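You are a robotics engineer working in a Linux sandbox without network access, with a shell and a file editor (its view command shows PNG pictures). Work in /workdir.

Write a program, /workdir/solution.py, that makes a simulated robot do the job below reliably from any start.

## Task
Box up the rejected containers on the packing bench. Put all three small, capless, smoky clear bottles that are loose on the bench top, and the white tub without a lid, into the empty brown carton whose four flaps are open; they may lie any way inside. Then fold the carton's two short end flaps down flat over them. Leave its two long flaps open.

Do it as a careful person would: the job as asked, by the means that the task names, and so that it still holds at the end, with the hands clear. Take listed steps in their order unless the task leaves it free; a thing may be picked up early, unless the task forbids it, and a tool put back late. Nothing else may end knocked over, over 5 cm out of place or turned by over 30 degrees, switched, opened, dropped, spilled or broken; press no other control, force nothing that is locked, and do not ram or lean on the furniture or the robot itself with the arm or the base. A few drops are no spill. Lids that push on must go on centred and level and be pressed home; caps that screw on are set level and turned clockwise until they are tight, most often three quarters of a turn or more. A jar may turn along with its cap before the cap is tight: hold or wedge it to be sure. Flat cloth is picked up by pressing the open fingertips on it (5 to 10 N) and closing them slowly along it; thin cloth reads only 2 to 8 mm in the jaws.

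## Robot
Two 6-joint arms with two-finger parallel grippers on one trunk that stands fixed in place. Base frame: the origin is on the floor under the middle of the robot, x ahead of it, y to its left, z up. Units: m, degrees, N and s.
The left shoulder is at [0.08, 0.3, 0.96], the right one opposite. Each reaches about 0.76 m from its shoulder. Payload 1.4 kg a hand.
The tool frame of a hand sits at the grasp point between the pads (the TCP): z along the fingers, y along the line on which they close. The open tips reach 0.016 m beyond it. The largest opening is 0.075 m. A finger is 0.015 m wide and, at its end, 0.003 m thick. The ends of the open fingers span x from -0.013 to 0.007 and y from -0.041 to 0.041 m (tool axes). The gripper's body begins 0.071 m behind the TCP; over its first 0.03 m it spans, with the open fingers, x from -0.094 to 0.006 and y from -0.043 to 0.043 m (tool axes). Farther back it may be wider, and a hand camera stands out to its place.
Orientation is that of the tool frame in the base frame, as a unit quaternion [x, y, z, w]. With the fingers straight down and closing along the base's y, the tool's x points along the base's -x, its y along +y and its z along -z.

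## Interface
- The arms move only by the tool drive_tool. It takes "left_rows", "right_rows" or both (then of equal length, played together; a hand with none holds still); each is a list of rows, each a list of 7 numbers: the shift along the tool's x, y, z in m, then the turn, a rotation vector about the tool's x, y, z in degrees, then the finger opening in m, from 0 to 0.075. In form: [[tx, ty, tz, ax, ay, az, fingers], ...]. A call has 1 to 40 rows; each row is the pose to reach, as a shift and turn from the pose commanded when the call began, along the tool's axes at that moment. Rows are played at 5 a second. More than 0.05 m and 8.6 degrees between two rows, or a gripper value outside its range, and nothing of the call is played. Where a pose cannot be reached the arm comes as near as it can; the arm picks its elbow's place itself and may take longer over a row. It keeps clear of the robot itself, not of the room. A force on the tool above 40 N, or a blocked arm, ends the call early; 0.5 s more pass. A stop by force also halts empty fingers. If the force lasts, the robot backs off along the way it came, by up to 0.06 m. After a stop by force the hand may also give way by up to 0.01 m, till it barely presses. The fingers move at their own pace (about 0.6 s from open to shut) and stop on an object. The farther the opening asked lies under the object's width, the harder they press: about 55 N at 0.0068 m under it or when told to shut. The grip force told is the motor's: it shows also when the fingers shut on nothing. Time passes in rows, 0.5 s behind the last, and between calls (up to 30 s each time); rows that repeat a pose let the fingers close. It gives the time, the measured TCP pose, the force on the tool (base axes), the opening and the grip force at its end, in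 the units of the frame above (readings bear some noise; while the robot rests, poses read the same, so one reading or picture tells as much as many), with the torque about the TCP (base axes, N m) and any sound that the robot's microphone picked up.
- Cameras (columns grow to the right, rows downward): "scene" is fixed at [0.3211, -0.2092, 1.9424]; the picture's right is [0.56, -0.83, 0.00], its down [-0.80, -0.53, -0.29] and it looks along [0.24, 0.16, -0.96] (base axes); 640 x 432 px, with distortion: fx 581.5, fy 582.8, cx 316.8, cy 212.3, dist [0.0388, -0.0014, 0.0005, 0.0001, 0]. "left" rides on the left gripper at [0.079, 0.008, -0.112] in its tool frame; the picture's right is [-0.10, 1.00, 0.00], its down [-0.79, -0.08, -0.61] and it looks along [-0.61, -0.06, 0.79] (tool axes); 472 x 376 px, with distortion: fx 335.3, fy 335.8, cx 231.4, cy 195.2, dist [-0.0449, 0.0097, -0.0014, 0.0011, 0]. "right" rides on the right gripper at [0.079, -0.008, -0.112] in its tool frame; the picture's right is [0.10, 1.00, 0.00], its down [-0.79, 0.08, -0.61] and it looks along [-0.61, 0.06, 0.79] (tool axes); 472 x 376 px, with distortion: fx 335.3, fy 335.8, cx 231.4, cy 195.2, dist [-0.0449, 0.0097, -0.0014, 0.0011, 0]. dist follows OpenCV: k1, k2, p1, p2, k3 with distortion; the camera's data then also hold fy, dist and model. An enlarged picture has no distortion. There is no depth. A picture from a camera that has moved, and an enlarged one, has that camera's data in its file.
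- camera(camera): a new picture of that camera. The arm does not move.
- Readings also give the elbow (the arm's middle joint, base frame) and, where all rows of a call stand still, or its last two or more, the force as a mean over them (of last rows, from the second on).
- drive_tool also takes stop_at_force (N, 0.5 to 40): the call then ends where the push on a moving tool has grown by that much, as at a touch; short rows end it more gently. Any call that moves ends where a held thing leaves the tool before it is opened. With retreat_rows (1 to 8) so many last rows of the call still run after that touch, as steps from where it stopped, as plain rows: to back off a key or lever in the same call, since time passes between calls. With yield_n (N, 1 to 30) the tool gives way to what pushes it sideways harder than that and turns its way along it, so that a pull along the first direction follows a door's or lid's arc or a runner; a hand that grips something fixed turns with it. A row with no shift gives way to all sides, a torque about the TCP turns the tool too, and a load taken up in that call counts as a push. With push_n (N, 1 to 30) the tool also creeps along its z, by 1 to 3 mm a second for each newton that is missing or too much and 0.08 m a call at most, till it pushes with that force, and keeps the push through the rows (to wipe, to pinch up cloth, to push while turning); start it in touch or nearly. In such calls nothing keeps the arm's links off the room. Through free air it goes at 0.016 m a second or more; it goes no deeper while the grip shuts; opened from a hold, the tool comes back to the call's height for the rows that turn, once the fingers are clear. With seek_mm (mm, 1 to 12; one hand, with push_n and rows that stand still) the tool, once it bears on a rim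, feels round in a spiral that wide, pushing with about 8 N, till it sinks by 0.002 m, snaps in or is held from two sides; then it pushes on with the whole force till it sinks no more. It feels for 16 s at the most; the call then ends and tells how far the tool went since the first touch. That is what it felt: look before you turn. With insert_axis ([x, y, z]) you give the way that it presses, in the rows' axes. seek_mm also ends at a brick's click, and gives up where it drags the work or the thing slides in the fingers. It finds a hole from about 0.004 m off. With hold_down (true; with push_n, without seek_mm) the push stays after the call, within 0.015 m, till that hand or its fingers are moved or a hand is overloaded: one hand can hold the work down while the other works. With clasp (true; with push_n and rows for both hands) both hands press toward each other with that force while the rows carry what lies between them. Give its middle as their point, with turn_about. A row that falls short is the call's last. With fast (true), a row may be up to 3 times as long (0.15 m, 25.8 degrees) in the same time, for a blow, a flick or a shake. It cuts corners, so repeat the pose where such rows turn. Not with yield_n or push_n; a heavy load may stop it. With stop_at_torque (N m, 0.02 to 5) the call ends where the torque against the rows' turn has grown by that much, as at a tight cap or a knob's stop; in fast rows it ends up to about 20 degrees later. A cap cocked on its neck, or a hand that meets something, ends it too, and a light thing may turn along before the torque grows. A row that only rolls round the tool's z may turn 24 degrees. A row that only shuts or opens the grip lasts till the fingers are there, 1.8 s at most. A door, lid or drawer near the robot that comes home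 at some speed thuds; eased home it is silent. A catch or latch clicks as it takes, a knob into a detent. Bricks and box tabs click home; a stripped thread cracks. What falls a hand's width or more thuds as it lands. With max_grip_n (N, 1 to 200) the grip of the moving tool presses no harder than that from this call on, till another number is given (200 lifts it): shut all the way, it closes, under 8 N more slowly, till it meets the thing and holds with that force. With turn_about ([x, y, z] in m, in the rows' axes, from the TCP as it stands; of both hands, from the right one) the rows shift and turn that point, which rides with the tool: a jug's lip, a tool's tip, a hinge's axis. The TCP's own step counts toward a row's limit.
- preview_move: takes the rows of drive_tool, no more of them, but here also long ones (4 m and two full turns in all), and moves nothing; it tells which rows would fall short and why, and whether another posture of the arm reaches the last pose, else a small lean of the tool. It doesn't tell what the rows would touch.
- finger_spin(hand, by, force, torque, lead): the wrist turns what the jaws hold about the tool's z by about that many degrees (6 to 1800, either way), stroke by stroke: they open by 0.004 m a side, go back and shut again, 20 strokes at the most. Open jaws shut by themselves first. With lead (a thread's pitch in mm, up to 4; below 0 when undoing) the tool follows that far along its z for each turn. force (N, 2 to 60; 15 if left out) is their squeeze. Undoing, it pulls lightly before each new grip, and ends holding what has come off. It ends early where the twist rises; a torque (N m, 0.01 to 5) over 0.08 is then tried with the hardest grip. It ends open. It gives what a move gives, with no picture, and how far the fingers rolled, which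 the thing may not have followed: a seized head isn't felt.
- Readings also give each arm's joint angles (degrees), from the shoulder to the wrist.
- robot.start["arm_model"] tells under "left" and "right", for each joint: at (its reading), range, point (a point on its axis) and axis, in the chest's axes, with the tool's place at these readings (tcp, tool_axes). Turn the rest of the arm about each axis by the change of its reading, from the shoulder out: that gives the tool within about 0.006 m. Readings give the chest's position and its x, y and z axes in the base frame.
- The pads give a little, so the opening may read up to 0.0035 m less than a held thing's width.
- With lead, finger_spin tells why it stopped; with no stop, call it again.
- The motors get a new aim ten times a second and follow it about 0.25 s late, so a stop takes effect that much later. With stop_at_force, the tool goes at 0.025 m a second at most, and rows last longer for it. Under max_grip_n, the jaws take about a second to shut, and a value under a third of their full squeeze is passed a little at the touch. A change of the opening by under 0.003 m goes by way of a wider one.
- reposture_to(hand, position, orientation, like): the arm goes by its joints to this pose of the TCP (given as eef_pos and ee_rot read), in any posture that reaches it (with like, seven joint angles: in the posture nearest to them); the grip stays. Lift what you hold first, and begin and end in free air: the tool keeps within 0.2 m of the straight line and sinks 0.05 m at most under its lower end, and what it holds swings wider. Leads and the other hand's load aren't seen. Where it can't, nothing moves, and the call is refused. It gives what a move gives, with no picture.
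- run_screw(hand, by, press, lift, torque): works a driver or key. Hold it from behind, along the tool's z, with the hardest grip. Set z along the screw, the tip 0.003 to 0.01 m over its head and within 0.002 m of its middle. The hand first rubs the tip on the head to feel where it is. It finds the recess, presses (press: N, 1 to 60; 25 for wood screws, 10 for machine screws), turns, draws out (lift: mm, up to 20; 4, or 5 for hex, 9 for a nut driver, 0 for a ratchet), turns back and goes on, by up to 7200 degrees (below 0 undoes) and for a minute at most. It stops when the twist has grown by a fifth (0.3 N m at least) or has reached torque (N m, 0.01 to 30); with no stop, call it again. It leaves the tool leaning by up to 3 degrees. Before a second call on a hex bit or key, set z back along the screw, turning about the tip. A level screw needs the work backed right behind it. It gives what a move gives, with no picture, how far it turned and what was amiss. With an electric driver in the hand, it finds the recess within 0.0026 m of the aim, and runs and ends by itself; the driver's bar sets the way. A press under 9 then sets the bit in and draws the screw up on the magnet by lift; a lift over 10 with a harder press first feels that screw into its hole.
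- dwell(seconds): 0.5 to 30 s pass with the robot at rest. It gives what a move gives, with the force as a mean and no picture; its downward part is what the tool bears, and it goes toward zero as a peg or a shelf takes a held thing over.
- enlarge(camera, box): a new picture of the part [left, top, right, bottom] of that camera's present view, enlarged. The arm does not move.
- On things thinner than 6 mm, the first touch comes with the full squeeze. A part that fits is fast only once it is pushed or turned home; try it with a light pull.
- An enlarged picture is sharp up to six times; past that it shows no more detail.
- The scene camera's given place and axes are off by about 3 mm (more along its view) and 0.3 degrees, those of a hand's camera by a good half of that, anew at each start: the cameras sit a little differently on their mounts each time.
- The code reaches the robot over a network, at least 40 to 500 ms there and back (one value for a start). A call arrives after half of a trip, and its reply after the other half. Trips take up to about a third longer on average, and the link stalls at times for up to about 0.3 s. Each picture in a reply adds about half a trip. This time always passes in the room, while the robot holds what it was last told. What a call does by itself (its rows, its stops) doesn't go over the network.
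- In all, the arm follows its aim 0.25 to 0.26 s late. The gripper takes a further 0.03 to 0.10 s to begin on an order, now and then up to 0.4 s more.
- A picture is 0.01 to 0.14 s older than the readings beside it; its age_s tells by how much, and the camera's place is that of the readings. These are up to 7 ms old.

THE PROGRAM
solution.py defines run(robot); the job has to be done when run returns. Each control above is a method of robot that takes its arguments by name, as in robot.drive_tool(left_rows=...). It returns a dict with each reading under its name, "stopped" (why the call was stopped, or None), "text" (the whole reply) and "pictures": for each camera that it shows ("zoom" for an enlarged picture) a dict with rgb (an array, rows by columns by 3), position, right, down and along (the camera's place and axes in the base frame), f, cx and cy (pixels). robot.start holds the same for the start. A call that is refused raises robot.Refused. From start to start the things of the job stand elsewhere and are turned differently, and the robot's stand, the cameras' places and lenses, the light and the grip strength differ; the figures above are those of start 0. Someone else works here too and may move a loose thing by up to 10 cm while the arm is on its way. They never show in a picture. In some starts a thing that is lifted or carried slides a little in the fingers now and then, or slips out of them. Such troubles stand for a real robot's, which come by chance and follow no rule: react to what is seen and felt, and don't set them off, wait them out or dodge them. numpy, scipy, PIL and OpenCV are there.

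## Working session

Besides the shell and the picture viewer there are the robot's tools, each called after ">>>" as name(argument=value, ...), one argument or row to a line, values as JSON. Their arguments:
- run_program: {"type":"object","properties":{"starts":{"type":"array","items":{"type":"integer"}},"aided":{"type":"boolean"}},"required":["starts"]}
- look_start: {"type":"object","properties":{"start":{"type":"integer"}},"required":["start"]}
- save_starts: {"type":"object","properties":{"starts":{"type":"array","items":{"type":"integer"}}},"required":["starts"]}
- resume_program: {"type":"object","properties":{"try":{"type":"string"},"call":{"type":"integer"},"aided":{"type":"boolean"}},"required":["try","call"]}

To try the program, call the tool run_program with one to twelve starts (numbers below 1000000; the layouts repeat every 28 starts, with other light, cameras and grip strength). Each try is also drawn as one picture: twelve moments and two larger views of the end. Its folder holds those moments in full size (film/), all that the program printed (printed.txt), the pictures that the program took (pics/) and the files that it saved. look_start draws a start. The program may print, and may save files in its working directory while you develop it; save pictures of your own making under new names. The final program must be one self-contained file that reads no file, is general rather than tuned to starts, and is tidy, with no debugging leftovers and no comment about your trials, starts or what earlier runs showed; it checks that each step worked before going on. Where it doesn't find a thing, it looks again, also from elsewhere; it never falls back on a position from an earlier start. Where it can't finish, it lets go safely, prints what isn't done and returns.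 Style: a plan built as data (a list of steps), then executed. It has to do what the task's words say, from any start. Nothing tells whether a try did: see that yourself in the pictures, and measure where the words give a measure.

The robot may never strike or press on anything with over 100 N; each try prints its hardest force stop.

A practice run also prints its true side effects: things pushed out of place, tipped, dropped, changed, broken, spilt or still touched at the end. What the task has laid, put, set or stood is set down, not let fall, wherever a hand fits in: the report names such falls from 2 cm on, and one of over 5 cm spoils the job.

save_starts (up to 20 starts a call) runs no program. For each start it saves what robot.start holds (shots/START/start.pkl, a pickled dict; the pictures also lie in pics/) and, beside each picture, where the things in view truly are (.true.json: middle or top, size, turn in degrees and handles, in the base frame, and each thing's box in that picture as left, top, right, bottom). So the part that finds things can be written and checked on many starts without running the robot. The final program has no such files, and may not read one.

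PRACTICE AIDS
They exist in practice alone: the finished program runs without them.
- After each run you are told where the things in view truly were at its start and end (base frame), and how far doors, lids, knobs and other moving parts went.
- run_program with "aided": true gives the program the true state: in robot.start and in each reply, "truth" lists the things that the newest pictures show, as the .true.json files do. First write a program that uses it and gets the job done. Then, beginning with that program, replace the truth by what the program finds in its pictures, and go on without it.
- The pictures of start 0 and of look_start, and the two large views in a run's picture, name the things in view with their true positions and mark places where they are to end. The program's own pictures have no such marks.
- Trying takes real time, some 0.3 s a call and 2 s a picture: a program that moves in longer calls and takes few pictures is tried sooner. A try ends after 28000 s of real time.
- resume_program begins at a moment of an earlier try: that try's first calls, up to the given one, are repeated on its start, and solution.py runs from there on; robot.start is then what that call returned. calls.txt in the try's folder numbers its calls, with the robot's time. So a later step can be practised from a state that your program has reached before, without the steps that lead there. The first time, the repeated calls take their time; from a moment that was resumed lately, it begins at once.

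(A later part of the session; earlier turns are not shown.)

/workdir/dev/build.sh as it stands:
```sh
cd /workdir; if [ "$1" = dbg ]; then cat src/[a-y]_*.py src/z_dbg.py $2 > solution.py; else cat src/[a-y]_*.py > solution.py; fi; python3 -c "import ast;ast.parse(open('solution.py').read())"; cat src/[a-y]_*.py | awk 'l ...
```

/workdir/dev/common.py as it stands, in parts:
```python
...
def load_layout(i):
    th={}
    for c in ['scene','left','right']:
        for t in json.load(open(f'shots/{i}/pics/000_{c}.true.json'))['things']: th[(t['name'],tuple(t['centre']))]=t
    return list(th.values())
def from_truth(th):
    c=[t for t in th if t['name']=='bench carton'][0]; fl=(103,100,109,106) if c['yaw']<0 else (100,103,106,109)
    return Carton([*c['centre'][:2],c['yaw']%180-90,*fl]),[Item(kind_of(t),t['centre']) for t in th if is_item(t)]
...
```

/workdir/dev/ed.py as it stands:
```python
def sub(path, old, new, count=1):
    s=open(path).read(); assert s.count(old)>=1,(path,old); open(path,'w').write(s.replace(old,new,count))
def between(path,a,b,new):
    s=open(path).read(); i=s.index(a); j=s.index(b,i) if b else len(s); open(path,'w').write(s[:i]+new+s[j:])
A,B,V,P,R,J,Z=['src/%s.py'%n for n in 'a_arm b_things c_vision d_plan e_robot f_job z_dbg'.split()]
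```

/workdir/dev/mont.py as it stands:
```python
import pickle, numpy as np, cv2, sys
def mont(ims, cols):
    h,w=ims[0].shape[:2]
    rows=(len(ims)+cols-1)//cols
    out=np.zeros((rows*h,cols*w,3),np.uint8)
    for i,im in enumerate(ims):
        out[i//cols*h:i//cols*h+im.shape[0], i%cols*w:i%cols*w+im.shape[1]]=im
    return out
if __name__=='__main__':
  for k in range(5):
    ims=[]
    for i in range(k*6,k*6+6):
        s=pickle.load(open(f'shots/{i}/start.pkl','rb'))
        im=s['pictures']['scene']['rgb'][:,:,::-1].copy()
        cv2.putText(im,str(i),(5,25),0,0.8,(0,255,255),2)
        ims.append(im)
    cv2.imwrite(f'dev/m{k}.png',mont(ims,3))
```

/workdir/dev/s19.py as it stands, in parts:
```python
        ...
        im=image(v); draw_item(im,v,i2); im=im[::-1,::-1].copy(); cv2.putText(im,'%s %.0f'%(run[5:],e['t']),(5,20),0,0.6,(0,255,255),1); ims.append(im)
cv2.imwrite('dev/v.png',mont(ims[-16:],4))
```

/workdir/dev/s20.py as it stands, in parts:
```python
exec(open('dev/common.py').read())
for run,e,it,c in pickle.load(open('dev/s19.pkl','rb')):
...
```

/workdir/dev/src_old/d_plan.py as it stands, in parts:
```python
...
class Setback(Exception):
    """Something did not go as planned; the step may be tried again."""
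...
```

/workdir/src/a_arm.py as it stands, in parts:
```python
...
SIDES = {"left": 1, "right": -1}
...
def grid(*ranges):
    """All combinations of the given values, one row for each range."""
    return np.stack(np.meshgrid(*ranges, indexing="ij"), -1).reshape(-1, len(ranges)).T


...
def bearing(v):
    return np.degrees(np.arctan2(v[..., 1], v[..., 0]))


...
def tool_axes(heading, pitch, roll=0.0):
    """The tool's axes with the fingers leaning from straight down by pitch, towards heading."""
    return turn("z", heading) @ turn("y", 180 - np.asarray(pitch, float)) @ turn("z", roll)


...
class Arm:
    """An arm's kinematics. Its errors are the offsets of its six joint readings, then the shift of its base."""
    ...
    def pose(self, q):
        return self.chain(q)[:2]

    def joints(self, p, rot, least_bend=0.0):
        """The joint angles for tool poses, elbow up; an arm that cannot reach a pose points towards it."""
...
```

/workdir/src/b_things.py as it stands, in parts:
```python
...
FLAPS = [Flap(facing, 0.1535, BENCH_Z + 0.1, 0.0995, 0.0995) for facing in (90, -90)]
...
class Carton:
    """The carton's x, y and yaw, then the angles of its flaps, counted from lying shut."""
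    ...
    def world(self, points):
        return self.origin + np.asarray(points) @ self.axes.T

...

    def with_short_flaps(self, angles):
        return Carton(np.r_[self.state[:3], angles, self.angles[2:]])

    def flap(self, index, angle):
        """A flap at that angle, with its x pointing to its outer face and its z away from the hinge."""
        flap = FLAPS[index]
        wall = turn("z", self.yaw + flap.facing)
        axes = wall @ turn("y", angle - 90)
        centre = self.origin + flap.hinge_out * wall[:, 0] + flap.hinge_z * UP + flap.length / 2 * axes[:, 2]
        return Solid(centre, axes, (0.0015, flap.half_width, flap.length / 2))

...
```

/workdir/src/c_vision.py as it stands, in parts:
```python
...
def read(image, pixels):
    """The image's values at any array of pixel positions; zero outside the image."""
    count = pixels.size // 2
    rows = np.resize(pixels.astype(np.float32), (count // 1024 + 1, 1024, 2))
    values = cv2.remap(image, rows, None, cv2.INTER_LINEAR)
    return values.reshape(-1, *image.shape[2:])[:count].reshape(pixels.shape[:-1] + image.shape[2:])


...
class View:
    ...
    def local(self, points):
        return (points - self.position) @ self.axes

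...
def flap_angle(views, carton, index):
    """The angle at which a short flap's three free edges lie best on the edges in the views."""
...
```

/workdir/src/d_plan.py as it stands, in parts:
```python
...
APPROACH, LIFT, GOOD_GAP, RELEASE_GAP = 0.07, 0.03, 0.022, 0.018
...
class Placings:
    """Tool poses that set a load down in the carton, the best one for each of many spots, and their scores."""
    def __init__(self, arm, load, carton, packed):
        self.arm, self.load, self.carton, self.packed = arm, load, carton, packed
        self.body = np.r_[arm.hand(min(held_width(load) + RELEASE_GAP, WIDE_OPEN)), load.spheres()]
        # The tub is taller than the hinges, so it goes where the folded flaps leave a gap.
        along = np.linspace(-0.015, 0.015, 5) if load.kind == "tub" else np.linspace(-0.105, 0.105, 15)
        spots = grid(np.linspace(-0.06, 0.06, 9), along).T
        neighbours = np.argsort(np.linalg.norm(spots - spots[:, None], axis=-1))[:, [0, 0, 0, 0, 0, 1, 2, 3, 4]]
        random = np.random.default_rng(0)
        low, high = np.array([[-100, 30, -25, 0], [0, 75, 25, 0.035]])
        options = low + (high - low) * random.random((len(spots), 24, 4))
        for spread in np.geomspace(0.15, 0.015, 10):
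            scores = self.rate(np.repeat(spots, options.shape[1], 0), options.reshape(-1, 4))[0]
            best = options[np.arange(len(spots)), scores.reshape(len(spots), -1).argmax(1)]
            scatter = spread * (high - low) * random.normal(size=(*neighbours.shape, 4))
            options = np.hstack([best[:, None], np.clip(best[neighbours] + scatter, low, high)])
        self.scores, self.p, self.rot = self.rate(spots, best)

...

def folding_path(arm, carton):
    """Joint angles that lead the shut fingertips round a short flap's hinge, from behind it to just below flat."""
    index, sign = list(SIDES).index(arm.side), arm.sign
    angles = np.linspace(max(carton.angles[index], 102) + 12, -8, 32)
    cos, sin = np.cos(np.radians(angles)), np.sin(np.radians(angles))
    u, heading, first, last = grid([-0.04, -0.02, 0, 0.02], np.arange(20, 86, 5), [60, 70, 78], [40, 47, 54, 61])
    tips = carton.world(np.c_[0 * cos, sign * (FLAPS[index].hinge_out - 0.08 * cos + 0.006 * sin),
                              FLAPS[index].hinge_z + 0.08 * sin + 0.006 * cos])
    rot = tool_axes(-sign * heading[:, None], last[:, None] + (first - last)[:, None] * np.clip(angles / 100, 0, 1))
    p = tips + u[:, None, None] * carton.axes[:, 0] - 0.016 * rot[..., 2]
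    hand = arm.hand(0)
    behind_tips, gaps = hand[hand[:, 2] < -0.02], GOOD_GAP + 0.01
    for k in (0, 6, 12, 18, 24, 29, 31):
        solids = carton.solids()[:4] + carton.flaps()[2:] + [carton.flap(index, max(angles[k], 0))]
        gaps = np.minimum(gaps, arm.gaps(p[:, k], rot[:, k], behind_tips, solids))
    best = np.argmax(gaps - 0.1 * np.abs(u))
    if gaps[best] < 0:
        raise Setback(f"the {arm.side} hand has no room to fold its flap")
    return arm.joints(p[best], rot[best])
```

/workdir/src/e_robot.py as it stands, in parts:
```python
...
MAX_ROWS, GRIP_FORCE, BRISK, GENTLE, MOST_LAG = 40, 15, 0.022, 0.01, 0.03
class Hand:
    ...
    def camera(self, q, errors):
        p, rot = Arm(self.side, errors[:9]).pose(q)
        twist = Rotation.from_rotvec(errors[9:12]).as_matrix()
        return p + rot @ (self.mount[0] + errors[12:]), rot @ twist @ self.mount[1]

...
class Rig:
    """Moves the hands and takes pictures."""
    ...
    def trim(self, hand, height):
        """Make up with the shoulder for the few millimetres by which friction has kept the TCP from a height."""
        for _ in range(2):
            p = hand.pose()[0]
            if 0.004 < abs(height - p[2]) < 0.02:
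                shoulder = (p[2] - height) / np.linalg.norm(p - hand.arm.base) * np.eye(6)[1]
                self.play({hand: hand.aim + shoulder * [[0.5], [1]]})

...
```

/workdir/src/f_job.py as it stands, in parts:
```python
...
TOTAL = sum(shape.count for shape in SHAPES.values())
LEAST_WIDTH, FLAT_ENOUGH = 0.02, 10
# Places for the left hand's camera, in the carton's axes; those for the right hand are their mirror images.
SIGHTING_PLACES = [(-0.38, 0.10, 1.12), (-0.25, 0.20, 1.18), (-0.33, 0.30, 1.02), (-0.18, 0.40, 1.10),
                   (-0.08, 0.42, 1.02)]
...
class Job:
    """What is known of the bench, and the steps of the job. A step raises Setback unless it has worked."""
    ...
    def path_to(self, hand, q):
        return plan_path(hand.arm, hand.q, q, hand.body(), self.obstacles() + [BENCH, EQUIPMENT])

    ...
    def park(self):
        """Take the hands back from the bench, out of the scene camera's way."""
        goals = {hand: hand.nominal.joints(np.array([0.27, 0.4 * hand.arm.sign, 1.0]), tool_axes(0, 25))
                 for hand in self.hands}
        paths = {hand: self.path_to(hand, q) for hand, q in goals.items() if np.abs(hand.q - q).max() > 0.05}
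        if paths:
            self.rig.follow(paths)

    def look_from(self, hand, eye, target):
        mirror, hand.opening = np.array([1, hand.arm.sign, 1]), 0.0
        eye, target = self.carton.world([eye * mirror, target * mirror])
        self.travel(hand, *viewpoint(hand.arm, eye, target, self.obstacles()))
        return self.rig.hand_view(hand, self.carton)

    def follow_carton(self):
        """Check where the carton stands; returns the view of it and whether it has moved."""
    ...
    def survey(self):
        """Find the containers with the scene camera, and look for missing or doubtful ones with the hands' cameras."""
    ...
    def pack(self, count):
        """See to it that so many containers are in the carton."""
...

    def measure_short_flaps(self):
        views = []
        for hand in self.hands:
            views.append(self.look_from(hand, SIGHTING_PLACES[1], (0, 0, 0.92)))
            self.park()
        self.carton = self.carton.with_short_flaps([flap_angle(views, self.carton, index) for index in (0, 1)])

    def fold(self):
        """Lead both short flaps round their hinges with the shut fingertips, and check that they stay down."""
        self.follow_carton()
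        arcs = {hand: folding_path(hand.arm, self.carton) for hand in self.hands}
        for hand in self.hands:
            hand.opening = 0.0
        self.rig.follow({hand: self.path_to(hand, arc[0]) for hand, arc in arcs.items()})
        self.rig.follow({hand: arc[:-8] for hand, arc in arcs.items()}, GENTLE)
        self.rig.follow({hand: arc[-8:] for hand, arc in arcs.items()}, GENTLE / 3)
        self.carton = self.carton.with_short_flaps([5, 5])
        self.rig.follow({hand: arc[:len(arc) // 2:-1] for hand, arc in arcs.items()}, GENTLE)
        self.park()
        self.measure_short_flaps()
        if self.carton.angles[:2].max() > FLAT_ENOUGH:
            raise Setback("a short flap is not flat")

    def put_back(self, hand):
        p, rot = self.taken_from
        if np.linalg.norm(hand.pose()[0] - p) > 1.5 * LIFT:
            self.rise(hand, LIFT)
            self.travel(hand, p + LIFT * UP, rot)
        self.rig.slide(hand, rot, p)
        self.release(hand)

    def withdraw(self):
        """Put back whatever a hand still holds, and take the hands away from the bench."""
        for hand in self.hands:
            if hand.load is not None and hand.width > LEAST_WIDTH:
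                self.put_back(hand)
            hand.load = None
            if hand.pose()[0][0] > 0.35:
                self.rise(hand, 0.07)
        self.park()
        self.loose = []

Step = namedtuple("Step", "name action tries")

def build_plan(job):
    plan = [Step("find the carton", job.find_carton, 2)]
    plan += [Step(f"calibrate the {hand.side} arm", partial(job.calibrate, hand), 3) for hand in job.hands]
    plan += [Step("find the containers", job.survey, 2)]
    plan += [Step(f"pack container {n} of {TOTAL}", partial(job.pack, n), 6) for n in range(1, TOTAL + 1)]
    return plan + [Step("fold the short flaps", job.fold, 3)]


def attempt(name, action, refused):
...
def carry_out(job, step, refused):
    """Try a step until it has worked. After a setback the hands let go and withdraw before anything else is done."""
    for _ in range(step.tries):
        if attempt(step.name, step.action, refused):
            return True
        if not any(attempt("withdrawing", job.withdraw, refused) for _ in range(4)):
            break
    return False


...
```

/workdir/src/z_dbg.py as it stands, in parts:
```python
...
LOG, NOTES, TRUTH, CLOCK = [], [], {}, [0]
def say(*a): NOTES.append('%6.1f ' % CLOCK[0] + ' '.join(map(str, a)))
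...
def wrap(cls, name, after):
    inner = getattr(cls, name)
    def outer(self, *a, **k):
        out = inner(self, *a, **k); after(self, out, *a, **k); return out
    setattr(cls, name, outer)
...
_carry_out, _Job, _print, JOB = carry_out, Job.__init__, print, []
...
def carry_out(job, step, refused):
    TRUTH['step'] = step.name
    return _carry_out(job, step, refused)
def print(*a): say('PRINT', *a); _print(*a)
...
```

View /workdir/runs/030_start299/film.png

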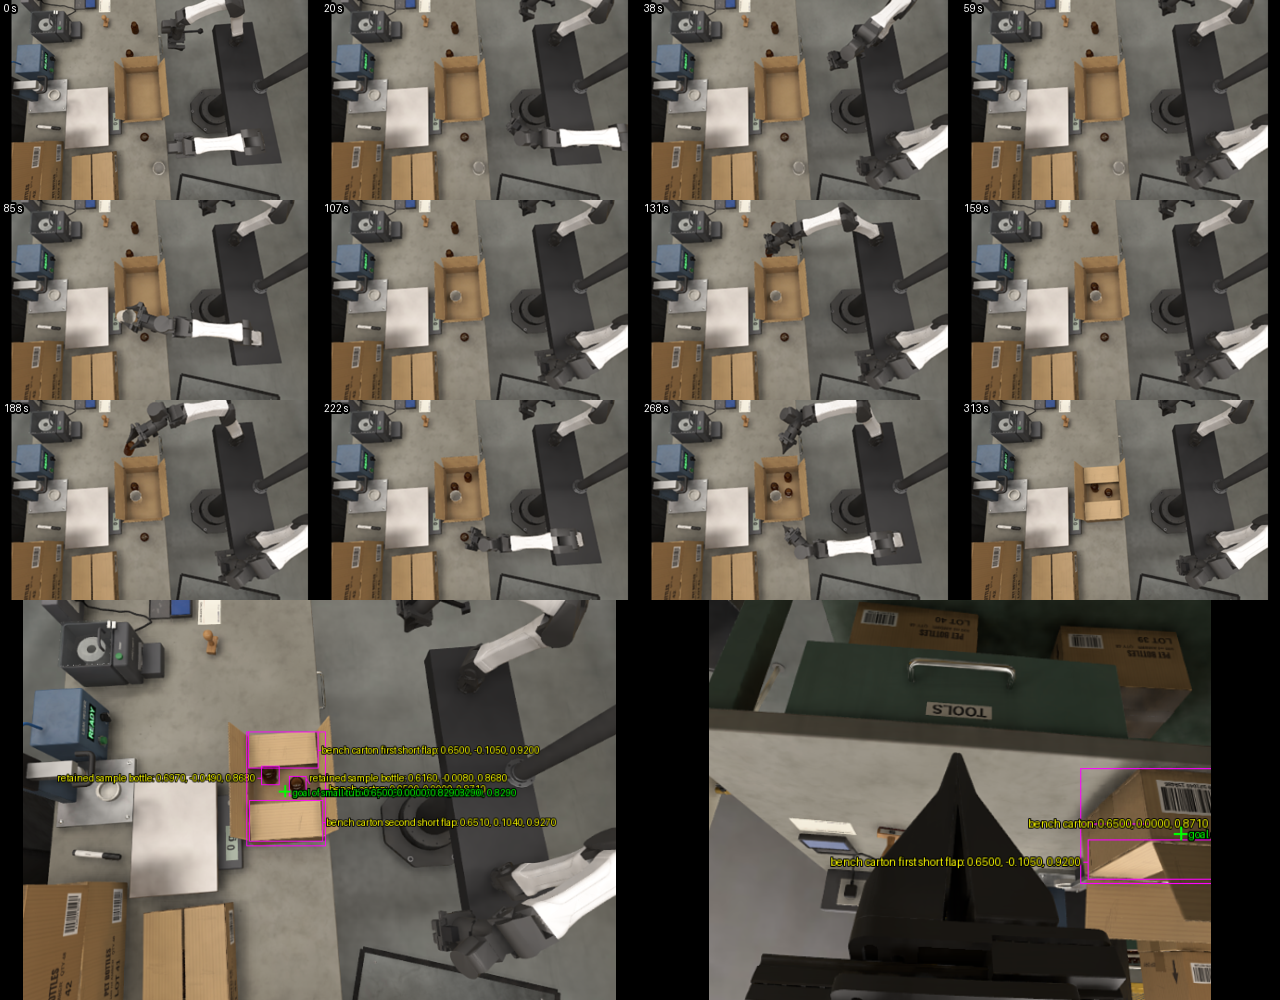

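```bash
cd /workdir && cat runs/030_start299/calls.txt | cut -c1-150 | sed -n 30,100p; ls runs/030_start299/pics | head -100 | tr '\n' ' '
```

```text
30 59.8 s enlarge
31 60.4 s enlarge
32 61.0 s enlarge
33 67.5 s drive_tool
34 67.9 s camera
35 70.6 s drive_tool
36 70.9 s camera
37 73.8 s drive_tool
38 75.9 s drive_tool
39 78.2 s drive_tool
40 85.3 s drive_tool
41 85.7 s enlarge
42 91.8 s drive_tool
43 94.5 s drive_tool
44 95.8 s drive_tool
45 98.1 s drive_tool
46 107.0 s drive_tool
47 107.4 s enlarge
48 108.0 s enlarge
49 108.6 s enlarge
50 116.6 s drive_tool
51 117.0 s camera
52 120.1 s drive_tool
53 120.5 s camera
54 123.6 s drive_tool
55 126.3 s drive_tool
56 128.8 s drive_tool
57 130.7 s dwell
58 137.6 s drive_tool
59 138.0 s enlarge
60 143.3 s drive_tool
61 145.8 s drive_tool
62 147.1 s drive_tool
63 149.3 s drive_tool
64 150.6 s drive_tool
65 159.3 s drive_tool
66 159.7 s enlarge
67 160.3 s enlarge
68 160.9 s enlarge
69 168.0 s drive_tool
70 168.3 s camera
71 171.2 s drive_tool
72 171.6 s camera
73 174.3 s drive_tool
74 177.0 s drive_tool
75 179.3 s drive_tool
76 181.2 s dwell
77 187.8 s drive_tool
78 188.2 s enlarge
79 193.4 s drive_tool
80 195.6 s drive_tool
81 196.9 s drive_tool
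82 199.2 s drive_tool
83 200.4 s drive_tool
84 201.7 s drive_tool
85 209.2 s drive_tool
86 209.6 s enlarge
87 210.2 s enlarge
88 210.8 s enlarge
89 218.2 s drive_tool
90 218.6 s camera
91 221.3 s drive_tool
92 221.7 s camera
93 224.6 s drive_tool
94 227.5 s drive_tool
95 229.7 s drive_tool
96 231.6 s dwell
97 236.6 s drive_tool
98 237.0 s enlarge
99 243.5 s drive_tool
100 246.1 s drive_tool
000_left.json 000_left.png 000_right.json 000_right.png 000_scene.json 000_scene.png 005_zoom.json 005_zoom.png 006_zoom.json 006_zoom.png 009_left.json 009_left.png 011_left.json 011_left.png 014_left.json 014_left.png 016_left.json 016_left.png 019_left.json 019_left.png 022_zoom.json 022_zoom.png 025_right.json 025_right.png 027_right.json 027_right.png 030_right.json 030_right.png 032_right.json 032_right.png 035_right.json 035_right.png 038_zoom.json 038_zoom.png 039_zoom.json 039_zoom.png 040_zoom.json 040_zoom.png 041_zoom.json 041_zoom.png 044_left.json 044_left.png 046_left.json 046_left.png 053_zoom.json 053_zoom.png 062_zoom.json 062_zoom.png 063_zoom.json 063_zoom.png 064_zoom.json 064_zoom.png 067_right.json 067_right.png 069_right.json 069_right.png 078_zoom.json 078_zoom.png 087_zoom.json 087_zoom.png 088_zoom.json 088_zoom.png 089_zoom.json 089_zoom.png 092_right.json 092_right.png 094_right.json 094_right.png 102_zoom.json 102_zoom.png 111_zoom.json 111_zoom.png 112_zoom.json 112_zoom.png 114_zoom.json 114_zoom.png 116_left.json 116_left.png 118_left.json 118_left.png 126_zoom.json 126_zoom.png 133_zoom.json 133_zoom.png 134_zoom.json 134_zoom.png 135_zoom.json 135_zoom.png 136_zoom.json 136_zoom.png 146_left.json 146_left.png 150_right.json 150_right.png 
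```

```bash
cd /workdir && sed -n 100,125p runs/030_start299/calls.txt | tr '\n' ';'; ls runs/030_start299/film; python3 - <<'E'
import cv2,sys,numpy as np,glob; sys.path.insert(0,'dev')
from mont import mont
ims=[]
for f in ['pics/062_zoom','pics/111_zoom','pics/133_zoom','pics/136_zoom','pics/146_left','pics/150_right']:
    im=cv2.imread('runs/030_start299/%s.png'%f)
    if 'zoom' not in f: im=im[::-1,::-1]
    k=min(472/im.shape[1],376/im.shape[0]); im=cv2.resize(im,None,fx=k,fy=k,interpolation=cv2.INTER_AREA); pad=np.zeros((376,472,3),np.uint8); pad[:im.shape[0],:im.shape[1]]=im
    cv2.putText(pad,f,(5,20),0,0.6,(0,255,255),1); ims.append(pad)
cv2.imwrite('dev/v.png',mont(ims,3))
E
```

```text
100 246.1 s drive_tool;101 247.4 s drive_tool;102 249.7 s drive_tool;103 258.7 s drive_tool;104 259.1 s enlarge;105 259.7 s enlarge;106 260.2 s enlarge;107 262.7 s enlarge;108 268.5 s drive_tool;109 273.6 s drive_tool;110 279.9 s drive_tool;111 281.7 s dwell;112 286.8 s drive_tool;113 292.9 s drive_tool;114 297.8 s drive_tool;115 298.2 s camera;116 303.3 s drive_tool;117 308.0 s drive_tool;118 308.4 s camera;119 313.3 s drive_tool;00_0s.png
01_20s.png
02_38s.png
03_59s.png
04_85s.png
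05_107s.png
06_131s.png
07_159s.png
08_188s.png
09_222s.png
10_268s.png
11_313s.png
```

View /workdir/dev/v.png

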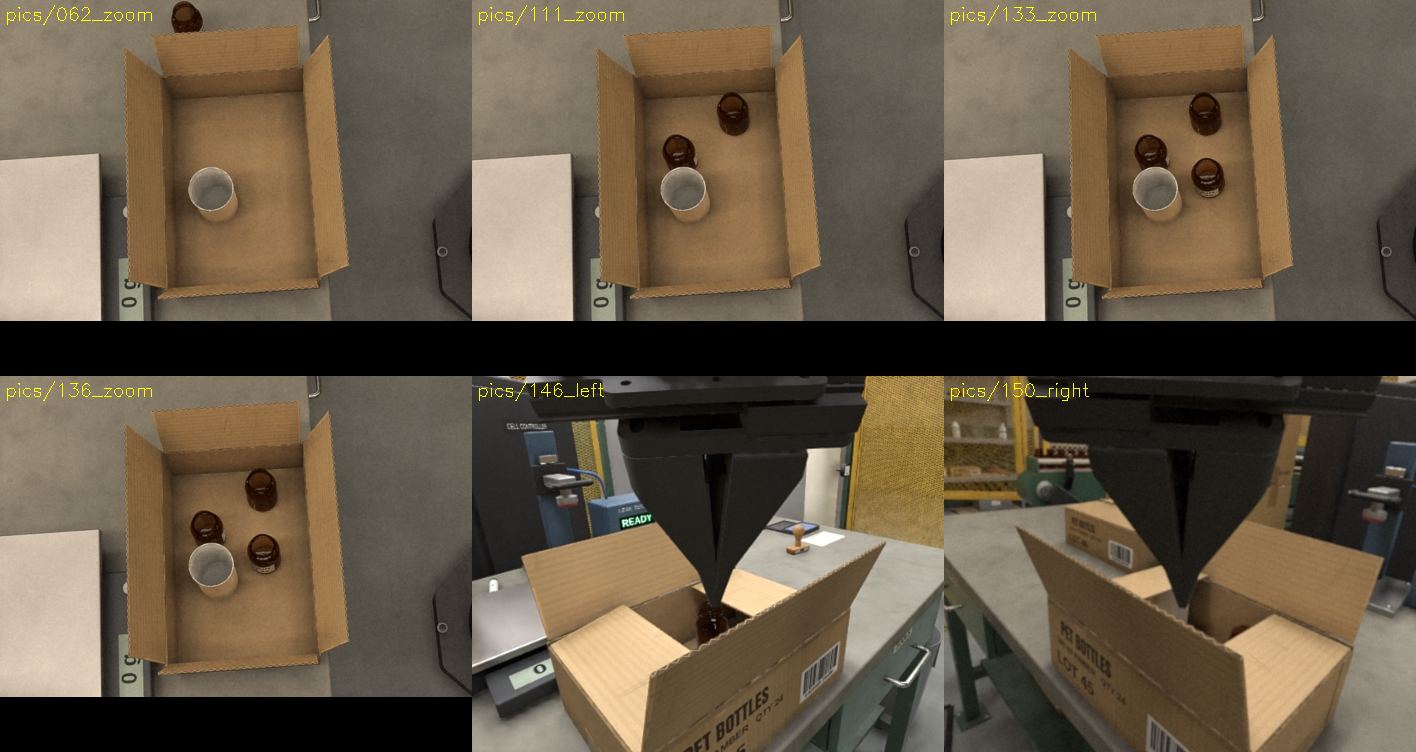

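```bash
cd /workdir && for r in runs/02[0-7]_*; do [ -f $r/notes.txt ] && echo "$(basename $r) $(grep 'flap angle' $r/notes.txt | awk '{printf "%s ", $4}') $(grep -o "short flap', [-0-9.]*" $r/notes.txt | awk '{printf "%s ", $3}')"; done | column -c 200; cat > dev/inj_watch.py <<'E'


# practice only: watch the tub in short calls during the fold
_follow = Rig.follow
def follow(self, paths, step=BRISK):
    if not (TRUTH['step'].startswith('fold') and step == GENTLE and len(paths) == 2 and not TRUTH.get('watched')): return _follow(self, paths, step)
    TRUTH['watched'] = True
    for k in range(0, 24, 4):
        r = self.robot.camera(camera='scene')
        say('WATCH', k, [(t['name'][-10:], np.round(t['centre'], 3).tolist(), t.get('now')) for t in r['truth'] if 'tub' in t['name'] or 'carton second short' in t['name']][:2], [h.pose()[0] * 1e3 for h in self.hands.values()])
        _follow(self, {h: p[k:k + 4] for h, p in paths.items()}, step)
Rig.follow = follow
E
sh dev/build.sh dbg dev/inj_watch.py
```

```text
1259bash: column: command not found
```

>>> run_program(
  starts=[299],
  aided=true,
)

```text
start 299: the program ran to its end; ended at 341 s after 137 calls; force stops 0; side effects: none; picture: runs/031_start299/film.png
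truly, at the start (base frame, m): retained sample bottle middle [0.718, -0.26, 0.862], turned -75.0 degrees; bench carton middle [0.65, 0.0, 0.871], turned -90.0 degrees; retained sample bottle middle [0.654, 0.247, 0.862], turned -163.0 degrees; cracked bottle middle [0.679, -0.447, 0.862], turned -93.0 degrees; small tub middle [0.585, 0.412, 0.869], turned 142.0 degrees; bench carton first short flap middle [0.65, -0.162, 0.968], turned to 100.0 degrees (shut 0.0, open 115.0); bench carton second short flap middle [0.65, 0.164, 0.968], turned to 103.0 degrees (shut 0.0, open 115.0); bench carton second long flap middle [0.53, 0.0, 0.972], turned to 109.0 degrees (shut 0.0, open 115.0); tool drawer middle [0.674, -0.4, 0.695], slid to 0.0 (shut 0.0, open 0.36)
truly, at the end (base frame, m): retained sample bottle middle [0.705, -0.095, 0.868], turned -67.0 degrees; bench carton middle [0.646, -0.003, 0.871], turned -91.0 degrees; retained sample bottle middle [0.629, -0.025, 0.868], turned 144.0 degrees; cracked bottle middle [0.614, 0.02, 0.868], turned -13.0 degrees; small tub middle [0.687, 0.017, 0.875], turned 82.0 degrees; bench carton first short flap middle [0.644, -0.107, 0.92], turned to -0.0 degrees (shut 0.0, open 115.0); bench carton second short flap middle [0.648, 0.102, 0.92], turned to -0.0 degrees (shut 0.0, open 115.0)
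truly, parts that move: bench carton first short flap turns from 0 (shut) to 115 (open) degrees: 100 at the start, -0 to 100 on the way, -0 at the end; bench carton second short flap turns from 0 (shut) to 115 (open) degrees: 103 at the start, -0 to 103 on the way, -0 at the end; bench carton second long flap turns from 0 (shut) to 115 (open) degrees: 109 at the start, 109 to 109.2 on the way, 109.2 at the end; tool drawer slides from 0 (shut) to 360 (open) mm: 0 at the start, 0 to 0 on the way, 0 at the end; bench carton first long flap turns from 0 (shut) to 115 (open) degrees: 106 at the start, 106 to 106.2 on the way, 106.2 at the end; scale tare button slides from 0 (shut) to 5 (open) mm: -0 at the start, -0 to -0 on the way, -0 at the end; packed carton first long flap turns from 0 (shut) to 115 (open) degrees: 3.7 at the start, 3.7 to 3.7 on the way, 3.7 at the end; packed carton second short flap turns from 0 (shut) to 115 (open) degrees: -0 at the start, -0 to -0 on the way, -0 at the end
pack container 1 of 4: the tub is no longer where it was
The containers are in the carton and its short flaps are down.
```

```bash
cd /workdir && cut -c1-220 runs/031_start299/notes.txt | grep -v "scores\|support"; for r in runs/02[0-7]_*; do [ -f $r/notes.txt ] && echo -n "$(basename $r | cut -c10-) $(grep 'flap angle' $r/notes.txt | awk '{printf "%s ", $4}') / $(grep -o "short flap', [-0-9.]*" $r/notes.txt | awk '{printf "%s ", $3}'); "; done
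```

```text
   5.3   carton now [645.6   0.4  -0.4 103.   99.5 108.3 105.5]
  32.3 calib [-0.3  0.1  0.3  1.7 -1.8 -0.9] [ 3.8 10.8  1.4] [-0.1 -0.1 -0.1] [-1.1  1.7 -2.1] [103.1  99.8 109.1 105.5]
  58.5 calib [ 0.2 -0.1 -0.3 -3.3  0.1  2.2] [-19.8  -2.6   1.3] [ 0.2 -0.1  0. ] [-1.6  0.4 -0.6] [102.5 100.3 108.5 105.4]
  58.5 survey carton [645.6   0.4] -0.4 e [-4.4  0.4] loose b[671, -447]e[-8, 0, 0] b[712, -262]e[-6, -2, 0] b[653, 246]e[-1, -1, 0] t[584, 413]e[-1, 1, -1] packed
  58.5 grasp left t[584, 413]e[-1, 1, -1] 10/58 score -0
  67.2 PRINT pack container 1 of 4: the tub is no longer where it was
  74.8 survey carton [645.6   0.4] -0.4 e [-4.4  0.4] loose b[671, -447]e[-8, 0, 0] b[712, -262]e[-6, -2, 0] b[653, 246]e[-1, -1, 0] t[663, 463]e[-1, 1, -1] packed
  74.8 grasp left t[663, 463]e[-1, 1, -1] 15/58 score -0
  83.5   sight [ 2.   0.4 -0.1] 0.52
  86.4   sight [4.2 1.5 0.8] 0.63
  91.6   fingers 0.0 0.0596
 114.5   fingers 0.075 0.0748
 114.5   released at [ 44.8  16.1 879.7] tilt 4 -38/62
 125.7 survey carton [645.6   0.4] -0.4 e [-4.4  0.4] loose b[671, -447]e[-8, 0, 0] b[712, -261]e[-6, -1, 0] b[653, 246]e[-1, -1, 0] packed t[686, 20]e[-5, 0, -1]
 125.7 grasp right b[712, -261]e[-6, -1, 0] 5/58 score -0
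 135.1   sight [2.  4.8 1.3] 0.51
 138.4   sight [4.1 0.5 0. ] 0.55
 144.6   fingers 0.0 0.0325
 148.8   path gap 3
 161.4   track right [1.3 0.  9.9] [-0.  -0.7 -0.1 -0.3  0.  -0.3]
 165.5   fingers 0.051 0.0506
 165.5   released at [ 55.9 -92.1 884.3] tilt 2 13/61
 167.8   track right [  2.3   0.3 -11.2] [-0.   2.5 -3.   1.3 -0.1  0. ]
 170.5   trimmed 11
 179.0   carton now [641.3  -2.   -1.5 103.   99.3 108.3 105.6]
 179.0 survey carton [641.3  -2. ] -1.5 e [-4.7  1. ] loose b[672, -447]e[-7, 0, 0] b[646, 248]e[-8, 1, 0] packed b[699, -93]e[-6, 2, 0] t[683, 17]e[-4, 0, -1]
 179.0 grasp right b[672, -447]e[-7, 0, 0] -15/58 score -0
 187.5   sight [3.2 2.6 1.4] 0.56
 190.4   sight [ 1.9 -0.4 -0.6] 0.63
 196.4   fingers 0.0 0.0323
 216.8   track right [ 0.8  0.7 18.2] [ 0.1 -2.1  0.9 -0.6 -0.1  0.2]
 218.0   fingers 0.05 0.0504
 218.0   released at [-28.2  16.1 888.1] tilt 6 70/63
 220.3   track right [  0.4  -0.3 -15. ] [-0.1  1.4  0.  -0.3  0.1 -0.1]
 231.6 survey carton [641.3  -2. ] -1.5 e [-4.7  1. ] loose b[652, 247]e[-2, 0, 0] packed b[699, -93]e[-6, 2, 0] b[612, 18]e[-5, 1, 0] t[682, 17]e[-5, 0, -1]
 231.6 grasp left b[652, 247]e[-2, 0, 0] -20/58 score -1
 240.2   sight [ 0.3 -1.1  2. ] 0.60
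 243.5   sight [ 3.9 -1.  -0.5] 0.58
 249.3   fingers 0.0 0.0317
 267.1   fingers 0.05 0.0498
 267.1   released at [-17.5 -30.2 873.1] tilt 5 -70/60
 278.4 survey carton [641.3  -2. ] -1.5 e [-4.7  1. ] loose packed b[699, -93]e[-6, 2, 0] b[609, 23]e[-5, 3, 0] b[624, -22]e[-5, 3, 0] t[682, 17]e[-5, 0, -1]
 288.0 WATCH 0 [('small tub', [0.687, 0.017, 0.875], None), ('short flap', [0.649, 0.162, 0.968], 103.0)] [array([618.9, 203.6, 997. ]), array([ 605.5, -203.9,  992.5])]
 290.6 WATCH 4 [('small tub', [0.687, 0.017, 0.875], None), ('short flap', [0.649, 0.162, 0.968], 103.0)] [array([ 619. ,  188.4, 1004.8]), array([ 606.7, -189.8,  998.5])]
 293.3 WATCH 8 [('small tub', [0.687, 0.017, 0.875], None), ('short flap', [0.649, 0.15, 0.969], 89.7)] [array([ 618.4,  167.1, 1009. ]), array([ 607.9, -168.6, 1002.8])]
 295.9 WATCH 12 [('small tub', [0.687, 0.017, 0.875], None), ('short flap', [0.649, 0.138, 0.967], 74.5)] [array([ 618. ,  144.7, 1007.2]), array([ 609. , -146.9, 1003.2])]
 298.5 WATCH 16 [('small tub', [0.687, 0.017, 0.875], None), ('short flap', [0.648, 0.125, 0.962], 59.0)] [array([618.1, 123.3, 999.6]), array([ 610.1, -125.9,  996.2])]
 301.1 WATCH 20 [('small tub', [0.687, 0.017, 0.875], None), ('short flap', [0.648, 0.114, 0.953], 42.2)] [array([617. , 105.7, 987.2]), array([ 611.1, -108.2,  985. ])]
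 340.9   flap angle 2
 340.9   flap angle 3
 340.9 PRINT The containers are in the carton and its short flaps are down.
 340.9 dwells 3 flaps [('first short flap', -0.0), ('second short flap', -0.0), ('second long flap', 109.2), ('first long flap', 106.2)]
117 0 1  / -0.0 -0.0 ; 119 0 -1  / -0.0 -0.0 ; 120 0 2  / -0.0 -0.0 ; 123 0 2  / -0.0 -0.0 ; 129 -1 0  / -0.0 -0.0 ; 139 0 1  / -0.0 -0.0 ; 112 1 1  / -0.0 -0.0 ; 114 1 16 1 2  / -0.0 -0.0 ; 116  / 100.0 103.0 ; 118 3 0  / -0.0 2.7 ; 122 0 0  / -0.0 -0.0 ; 116  / ; 116 1 1  / -0.0 -0.0 ; 113  / 100.0 103.0 ; 121  / 100.0 103.0 ; 124  / 100.0 103.0 ; 125  / 100.0 103.0 ; 126  / 100.0 103.0 ; 113 1 0  / -0.0 -0.0 ; 121  / 100.0 103.0 ; 124 0 0  / -0.0 -0.0 ; 125 4 0  / -0.0 2.9 ; 126 0 0  / -0.0 -0.0 ; 113 0 0  / -0.0 -0.0 ; 126  / 100.0 103.1 ; 126 0 0  / -0.0 -0.0 ; 
```

```bash
cd /workdir && rm -rf src_v1 && cp -r src src_v1 && python3 - <<'E'
exec(open('dev/ed.py').read())
between(P,'def folding_path(',None,'''def flap_path(arm, carton, index, angles, radii, aside):
    """Joint angles that lead the shut fingertips round a short flap's hinge, a little aside towards its outer face."""
    flap, cos, sin = FLAPS[index], np.cos(np.radians(angles)), np.sin(np.radians(angles))
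    u, heading, first, last = grid([-0.04, -0.02, 0, 0.02], np.arange(20, 86, 5), [60, 70, 78], [40, 47, 54, 61])
    tips = carton.world(np.c_[0 * cos, np.sign(flap.facing) * (flap.hinge_out - radii * cos + aside * sin),
                              flap.hinge_z + radii * sin + aside * cos])
    pitch = last[:, None] + (first - last)[:, None] * np.clip(angles / 100, 0, 1)
    rot = tool_axes(-arm.sign * heading[:, None], pitch)
    p = tips + u[:, None, None] * carton.axes[:, 0] - 0.016 * rot[..., 2]
    hand = arm.hand(0)
    behind_tips, gaps = hand[hand[:, 2] < -0.02], GOOD_GAP + 0.01
    for k in (0, 6, 12, 18, 24, 29, 31):
        solids = carton.with_flap(index, max(angles[k], 0)).solids()
        gaps = np.minimum(gaps, arm.gaps(p[:, k], rot[:, k], behind_tips, solids))
    best = np.argmax(gaps - 0.1 * np.abs(u))
    if gaps[best] < 0:
        raise Setback(f"the {arm.side} hand has no room to turn a flap")
    return arm.joints(p[best], rot[best])


def folding_path(arm, carton, index):
    """From behind the flap to just below flat."""
    return flap_path(arm, carton, index, np.linspace(max(carton.angles[index], 102) + 12, -8, 32), 0.08, 0.006)


def raising_path(arm, carton, index):
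    """Down through the gap between the flaps, under this one's edge, and up till it stands open."""
    under = max(carton.angles[index] - 14, 2)
    angles = np.interp(range(32), [0, 3, 6, 31], [under + 30, under, under, 106])
    return flap_path(arm, carton, index, angles, np.interp(range(32), [0, 3, 6, 12], [0.14, 0.12, 0.092, 0.08]), -0.006)
''')
between(B,'    def with_short_flaps(','    def flap(self','''    def with_flap(self, index, angle):
        """The same carton with a flap, or a list of flaps, at another angle."""
        carton = Carton(self.state)
        carton.angles[index] = angle
        return carton

    def is_blocked_by(self, item):
        """The tub is taller than the hinges, so it must stand in the gap that the folded short flaps leave."""
        return item.kind == "tub" and item.upright and abs(self.local(item.centre)[1]) > 0.05

''')
sub(P,'''        # The tub is taller than the hinges, so it goes where the folded flaps leave a gap.
''','''        # The tub goes where the folded flaps leave a gap.
''')
sub(J,'LEAST_WIDTH, FLAT_ENOUGH = 0.02, 10','LEAST_WIDTH, FLAT_ENOUGH, OPEN_ENOUGH = 0.02, 6, 80')
between(J,'    def measure_short_flaps(','    def put_back(','''    def measure_short_flaps(self):
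        views = []
        for hand in self.hands:
            views.append(self.look_from(hand, SIGHTING_PLACES[1], (0, 0, 0.92)))
            self.park()
        self.carton = self.carton.with_flap([0, 1], [flap_angle(views, self.carton, index) for index in (0, 1)])

    def raise_flaps(self):
        """Where a short flap has not gone flat, open it again with the other side's hand, and see what is under it."""
        for index, hand in enumerate(self.hands[::-1]):
            if FLAT_ENOUGH < self.carton.angles[index] < OPEN_ENOUGH:
                arc, hand.opening = raising_path(hand.arm, self.carton, index), 0.0
                self.rig.follow({hand: self.path_to(hand, arc[0])})
                self.rig.follow({hand: arc[:4]}, GENTLE)
                self.rig.trim(hand, hand.arm.pose(arc[3])[0][2])
                self.rig.follow({hand: arc[4:]}, GENTLE / 2)
                self.carton = self.carton.with_flap(index, 100)
                self.rig.follow({hand: arc[:-8:-1]}, GENTLE)
                self.park()
                self.follow_carton()
                self.measure_short_flaps()
                if self.carton.angles[index] < OPEN_ENOUGH:
                    raise Setback("the flap has not come up")
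                self.survey()

    def seat_tub(self):
        """Pack the tub anew if it stands in the way of a flap."""
        self.pack(TOTAL)
        self.loose = [item for item in self.packed if self.carton.is_blocked_by(item)]
        self.packed = [item for item in self.packed if item not in self.loose]
        self.pack(TOTAL)
        if any(map(self.carton.is_blocked_by, self.packed)):
            raise Setback("the tub stands in the way of a flap")

    def fold(self):
        """Lead both short flaps round their hinges with the shut fingertips, and check that they stay down."""
        self.pack(TOTAL)
        self.follow_carton()
        arcs = {hand: folding_path(hand.arm, self.carton, index) for index, hand in enumerate(self.hands)}
        for hand in self.hands:
            hand.opening = 0.0
        self.rig.follow({hand: self.path_to(hand, arc[0]) for hand, arc in arcs.items()})
        self.rig.follow({hand: arc[:-8] for hand, arc in arcs.items()}, GENTLE)
        self.rig.follow({hand: arc[-8:] for hand, arc in arcs.items()}, GENTLE / 3)
        self.carton = self.carton.with_flap([0, 1], 5)
        self.rig.follow({hand: arc[:len(arc) // 2:-1] for hand, arc in arcs.items()}, GENTLE)
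        self.park()
        self.measure_short_flaps()
        if self.carton.angles[:2].max() > FLAT_ENOUGH:
            raise Setback("a short flap is not flat")

''')
sub(J,'Step = namedtuple("Step", "name action tries")','''# The preparations are steps that come before each try; the try is made even if they have failed.
Step = namedtuple("Step", "name action tries preparations", defaults=[()])''')
sub(J,'''    return plan + [Step("fold the short flaps", job.fold, 3)]''','''    clearing = [Step("raise any flap that is propped up", job.raise_flaps, 2),
                Step("stand the tub between the flaps", job.seat_tub, 3)]
    return plan + [Step("fold the short flaps", job.fold, 3, clearing)]''')
sub(J,'''    for _ in range(step.tries):
        if attempt(step.name''','''    for _ in range(step.tries):
        for preparation in step.preparations:
            carry_out(job, preparation, refused)
        if attempt(step.name''')
sub(Z,'''    TRUTH['step'] = step.name
    return _carry_out(job, step, refused)''','''    outer, TRUTH['step'] = TRUTH.get('step'), step.name
    try: return _carry_out(job, step, refused)
    finally: TRUTH['step'] = outer''')
E
cat > dev/inj_under.py <<'E'


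# practice only: stand the tub under a flap; on odd starts of the scene camera's digits the program notices it only after folding
_best_place, _blocked, _fold, _placings = best_place, Carton.is_blocked_by, Job.fold, Placings.__init__
def placings(self, arm, load, carton, packed):
    if load.kind == 'tub' and not TRUTH.get('placed'):
        global grid
        rng = np.random.default_rng(int(abs(JOB[0].rig.overview.position[0]) * 1e6)); v = -arm.sign * rng.uniform(0.085, 0.112) * SIDE
        plain = grid; grid = lambda a, b: plain(a, v + 0.1 * b)
        try: _placings(self, arm, load, carton, packed)
        finally: grid = plain
    else: _placings(self, arm, load, carton, packed)
Placings.__init__ = placings
wrap(Job, 'release', lambda self, out, hand: out.kind == 'tub' and TRUTH.update(placed=True))
Carton.is_blocked_by = lambda self, item: (not BLIND or TRUTH.get('folded', False)) and _blocked(self, item)
def fold(self):
    TRUTH['folded'] = True
    _fold(self)
Job.fold = fold
SIDE, BLIND = 1, True
E
sh dev/build.sh dbg dev/inj_under.py; grep -n "with_short_flaps" src/*.py; cat > dev/t9.py <<'E'
exec(open('dev/common.py').read())
new=folding_path
src=open('src_v1/d_plan.py').read(); exec(src[src.index('def folding_path'):].replace('def folding_path','def old_path'))
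for i in range(28):
    c,_=from_truth(load_layout(i)); out=''
    for index,side in enumerate(SIDES):
        arm=Arm(side); out+=' same' if np.allclose(new(arm,c,index),old_path(arm,c)) else ' DIFF'
        for a in (9,20):
            c2=c.with_flap([0,1],0).with_flap(1-index,a)
            try:
                q=raising_path(arm,c2,1-index); p,r=arm.pose(q)
                out+=' [%d h%d p%d-%d u%d]'%(a,bearing(r[6,:,2]),np.degrees(np.arccos(-r[6,2,2])),np.degrees(np.arccos(-r[-1,2,2])),c.local(p[6]+0.016*r[6,:,2])[0]*1e3)
            except Setback as e: out+=' [%d none]'%a
    print(i,c.state[:3],out)
E
OMP_NUM_THREADS=1 python3 dev/t9.py
```

```text
1310
0 [ 0.59 -0.08  4.  ]  same [9 none] [20 none] same [9 h79 p40-70 u-40] [20 h74 p42-78 u-20]
1 [0.56 0.03 0.  ]  same [9 h-85 p40-78 u-40] [20 h-85 p42-78 u-40] same [9 h59 p47-70 u0] [20 h59 p48-70 u0]
2 [ 0.6  -0.05  0.  ]  same [9 none] [20 none] same [9 h69 p40-60 u-40] [20 h60 p48-70 u0]
3 [0.57 0.08 0.  ]  same [9 h-85 p40-78 u-40] [20 h-79 p42-78 u-20] same [9 none] [20 h70 p48-78 u-39]
4 [ 0.63 -0.01  3.  ]  same [9 none] [20 none] same [9 none] [20 none]
5 [0.6 0.  0. ]  same [9 h-54 p47-78 u0] [20 h-65 p48-70 u-20] same [9 h54 p47-78 u0] [20 h65 p48-70 u-20]
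6 [0.6 0.  0. ]  same [9 h-54 p47-78 u0] [20 h-65 p48-70 u-20] same [9 h54 p47-78 u0] [20 h65 p48-70 u-20]
7 [ 0.57  0.04 -6.  ]  same [9 h-85 p40-78 u-39] [20 h-84 p42-78 u-39] same [9 h49 p47-78 u0] [20 h55 p48-78 u0]
8 [ 0.57 -0.05 -4.  ]  same [9 h-75 p47-70 u-39] [20 h-70 p48-78 u-19] same [9 h80 p40-78 u-40] [20 h80 p42-78 u-40]
9 [ 0.6   0.01 -4.  ]  same [9 h-59 p47-70 u0] [20 h-65 p48-78 u0] same [9 h59 p47-78 u-20] [20 h69 p48-78 u-39]
10 [ 0.57 -0.03 -8.  ]  same [9 h-64 p47-70 u0] [20 h-65 p48-70 u0] same [9 h75 p40-78 u-40] [20 h75 p42-78 u-40]
11 [0.6 0.  0. ]  same [9 h-54 p47-78 u0] [20 h-65 p48-70 u-20] same [9 h54 p47-78 u0] [20 h65 p48-70 u-20]
12 [ 0.6  -0.03  5.  ]  same [9 h-65 p47-78 u-40] [20 h-64 p48-78 u-40] same [9 h59 p47-70 u0] [20 h65 p48-78 u0]
13 [0.65 0.   0.  ]  same [9 none] [20 none] same [9 none] [20 none]
14 [ 0.59 -0.03 -4.  ]  same [9 h-70 p47-78 u-20] [20 h-70 p48-78 u-19] same [9 h70 p40-70 u-40] [20 h69 p41-70 u-40]
15 [0.6  0.02 5.  ]  same [9 h-55 p47-70 u0] [20 h-55 p48-70 u0] same [9 h75 p47-78 u-39] [20 h75 p48-78 u-40]
16 [ 0.56 -0.13  1.  ]  same [9 none] [20 none] same [9 h79 p40-78 u0] [20 h80 p42-78 u0]
17 [0.6 0.  0. ]  same [9 h-54 p47-78 u0] [20 h-65 p48-70 u-20] same [9 h54 p47-78 u0] [20 h65 p48-70 u-20]
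18 [ 0.6 -0.   4. ]  same [9 h-59 p47-70 u-20] [20 h-55 p48-78 u0] same [9 h59 p47-70 u0] [20 h70 p48-70 u-20]
19 [0.65 0.   0.  ]  same [9 none] [20 none] same [9 none] [20 none]
20 [ 0.59 -0.03 -2.  ]  same [9 h-74 p47-78 u-39] [20 h-75 p48-78 u-39] same [9 h70 p40-70 u-40] [20 h65 p48-70 u0]
21 [ 0.59  0.04 -3.  ]  same [9 h-75 p40-70 u-40] [20 h-70 p48-70 u0] same [9 h70 p47-78 u-40] [20 h70 p48-78 u-40]
22 [0.6 0.  0. ]  same [9 h-54 p47-78 u0] [20 h-65 p48-70 u-20] same [9 h54 p47-78 u0] [20 h65 p48-70 u-20]
23 [0.65 0.   0.  ]  same [9 none] [20 none] same [9 none] [20 none]
24 [ 0.64  0.04 -8.  ]  same [9 none] [20 none] same [9 none] [20 none]
25 [0.6 0.  0. ]  same [9 h-54 p47-78 u0] [20 h-65 p48-70 u-20] same [9 h54 p47-78 u0] [20 h65 p48-70 u-20]
26 [ 0.63 -0.01  4.  ]  same [9 none] [20 none] same [9 none] [20 none]
27 [ 0.6  -0.05  0.  ]  same [9 none] [20 none] same [9 h69 p40-60 u-40] [20 h60 p48-70 u0]
```

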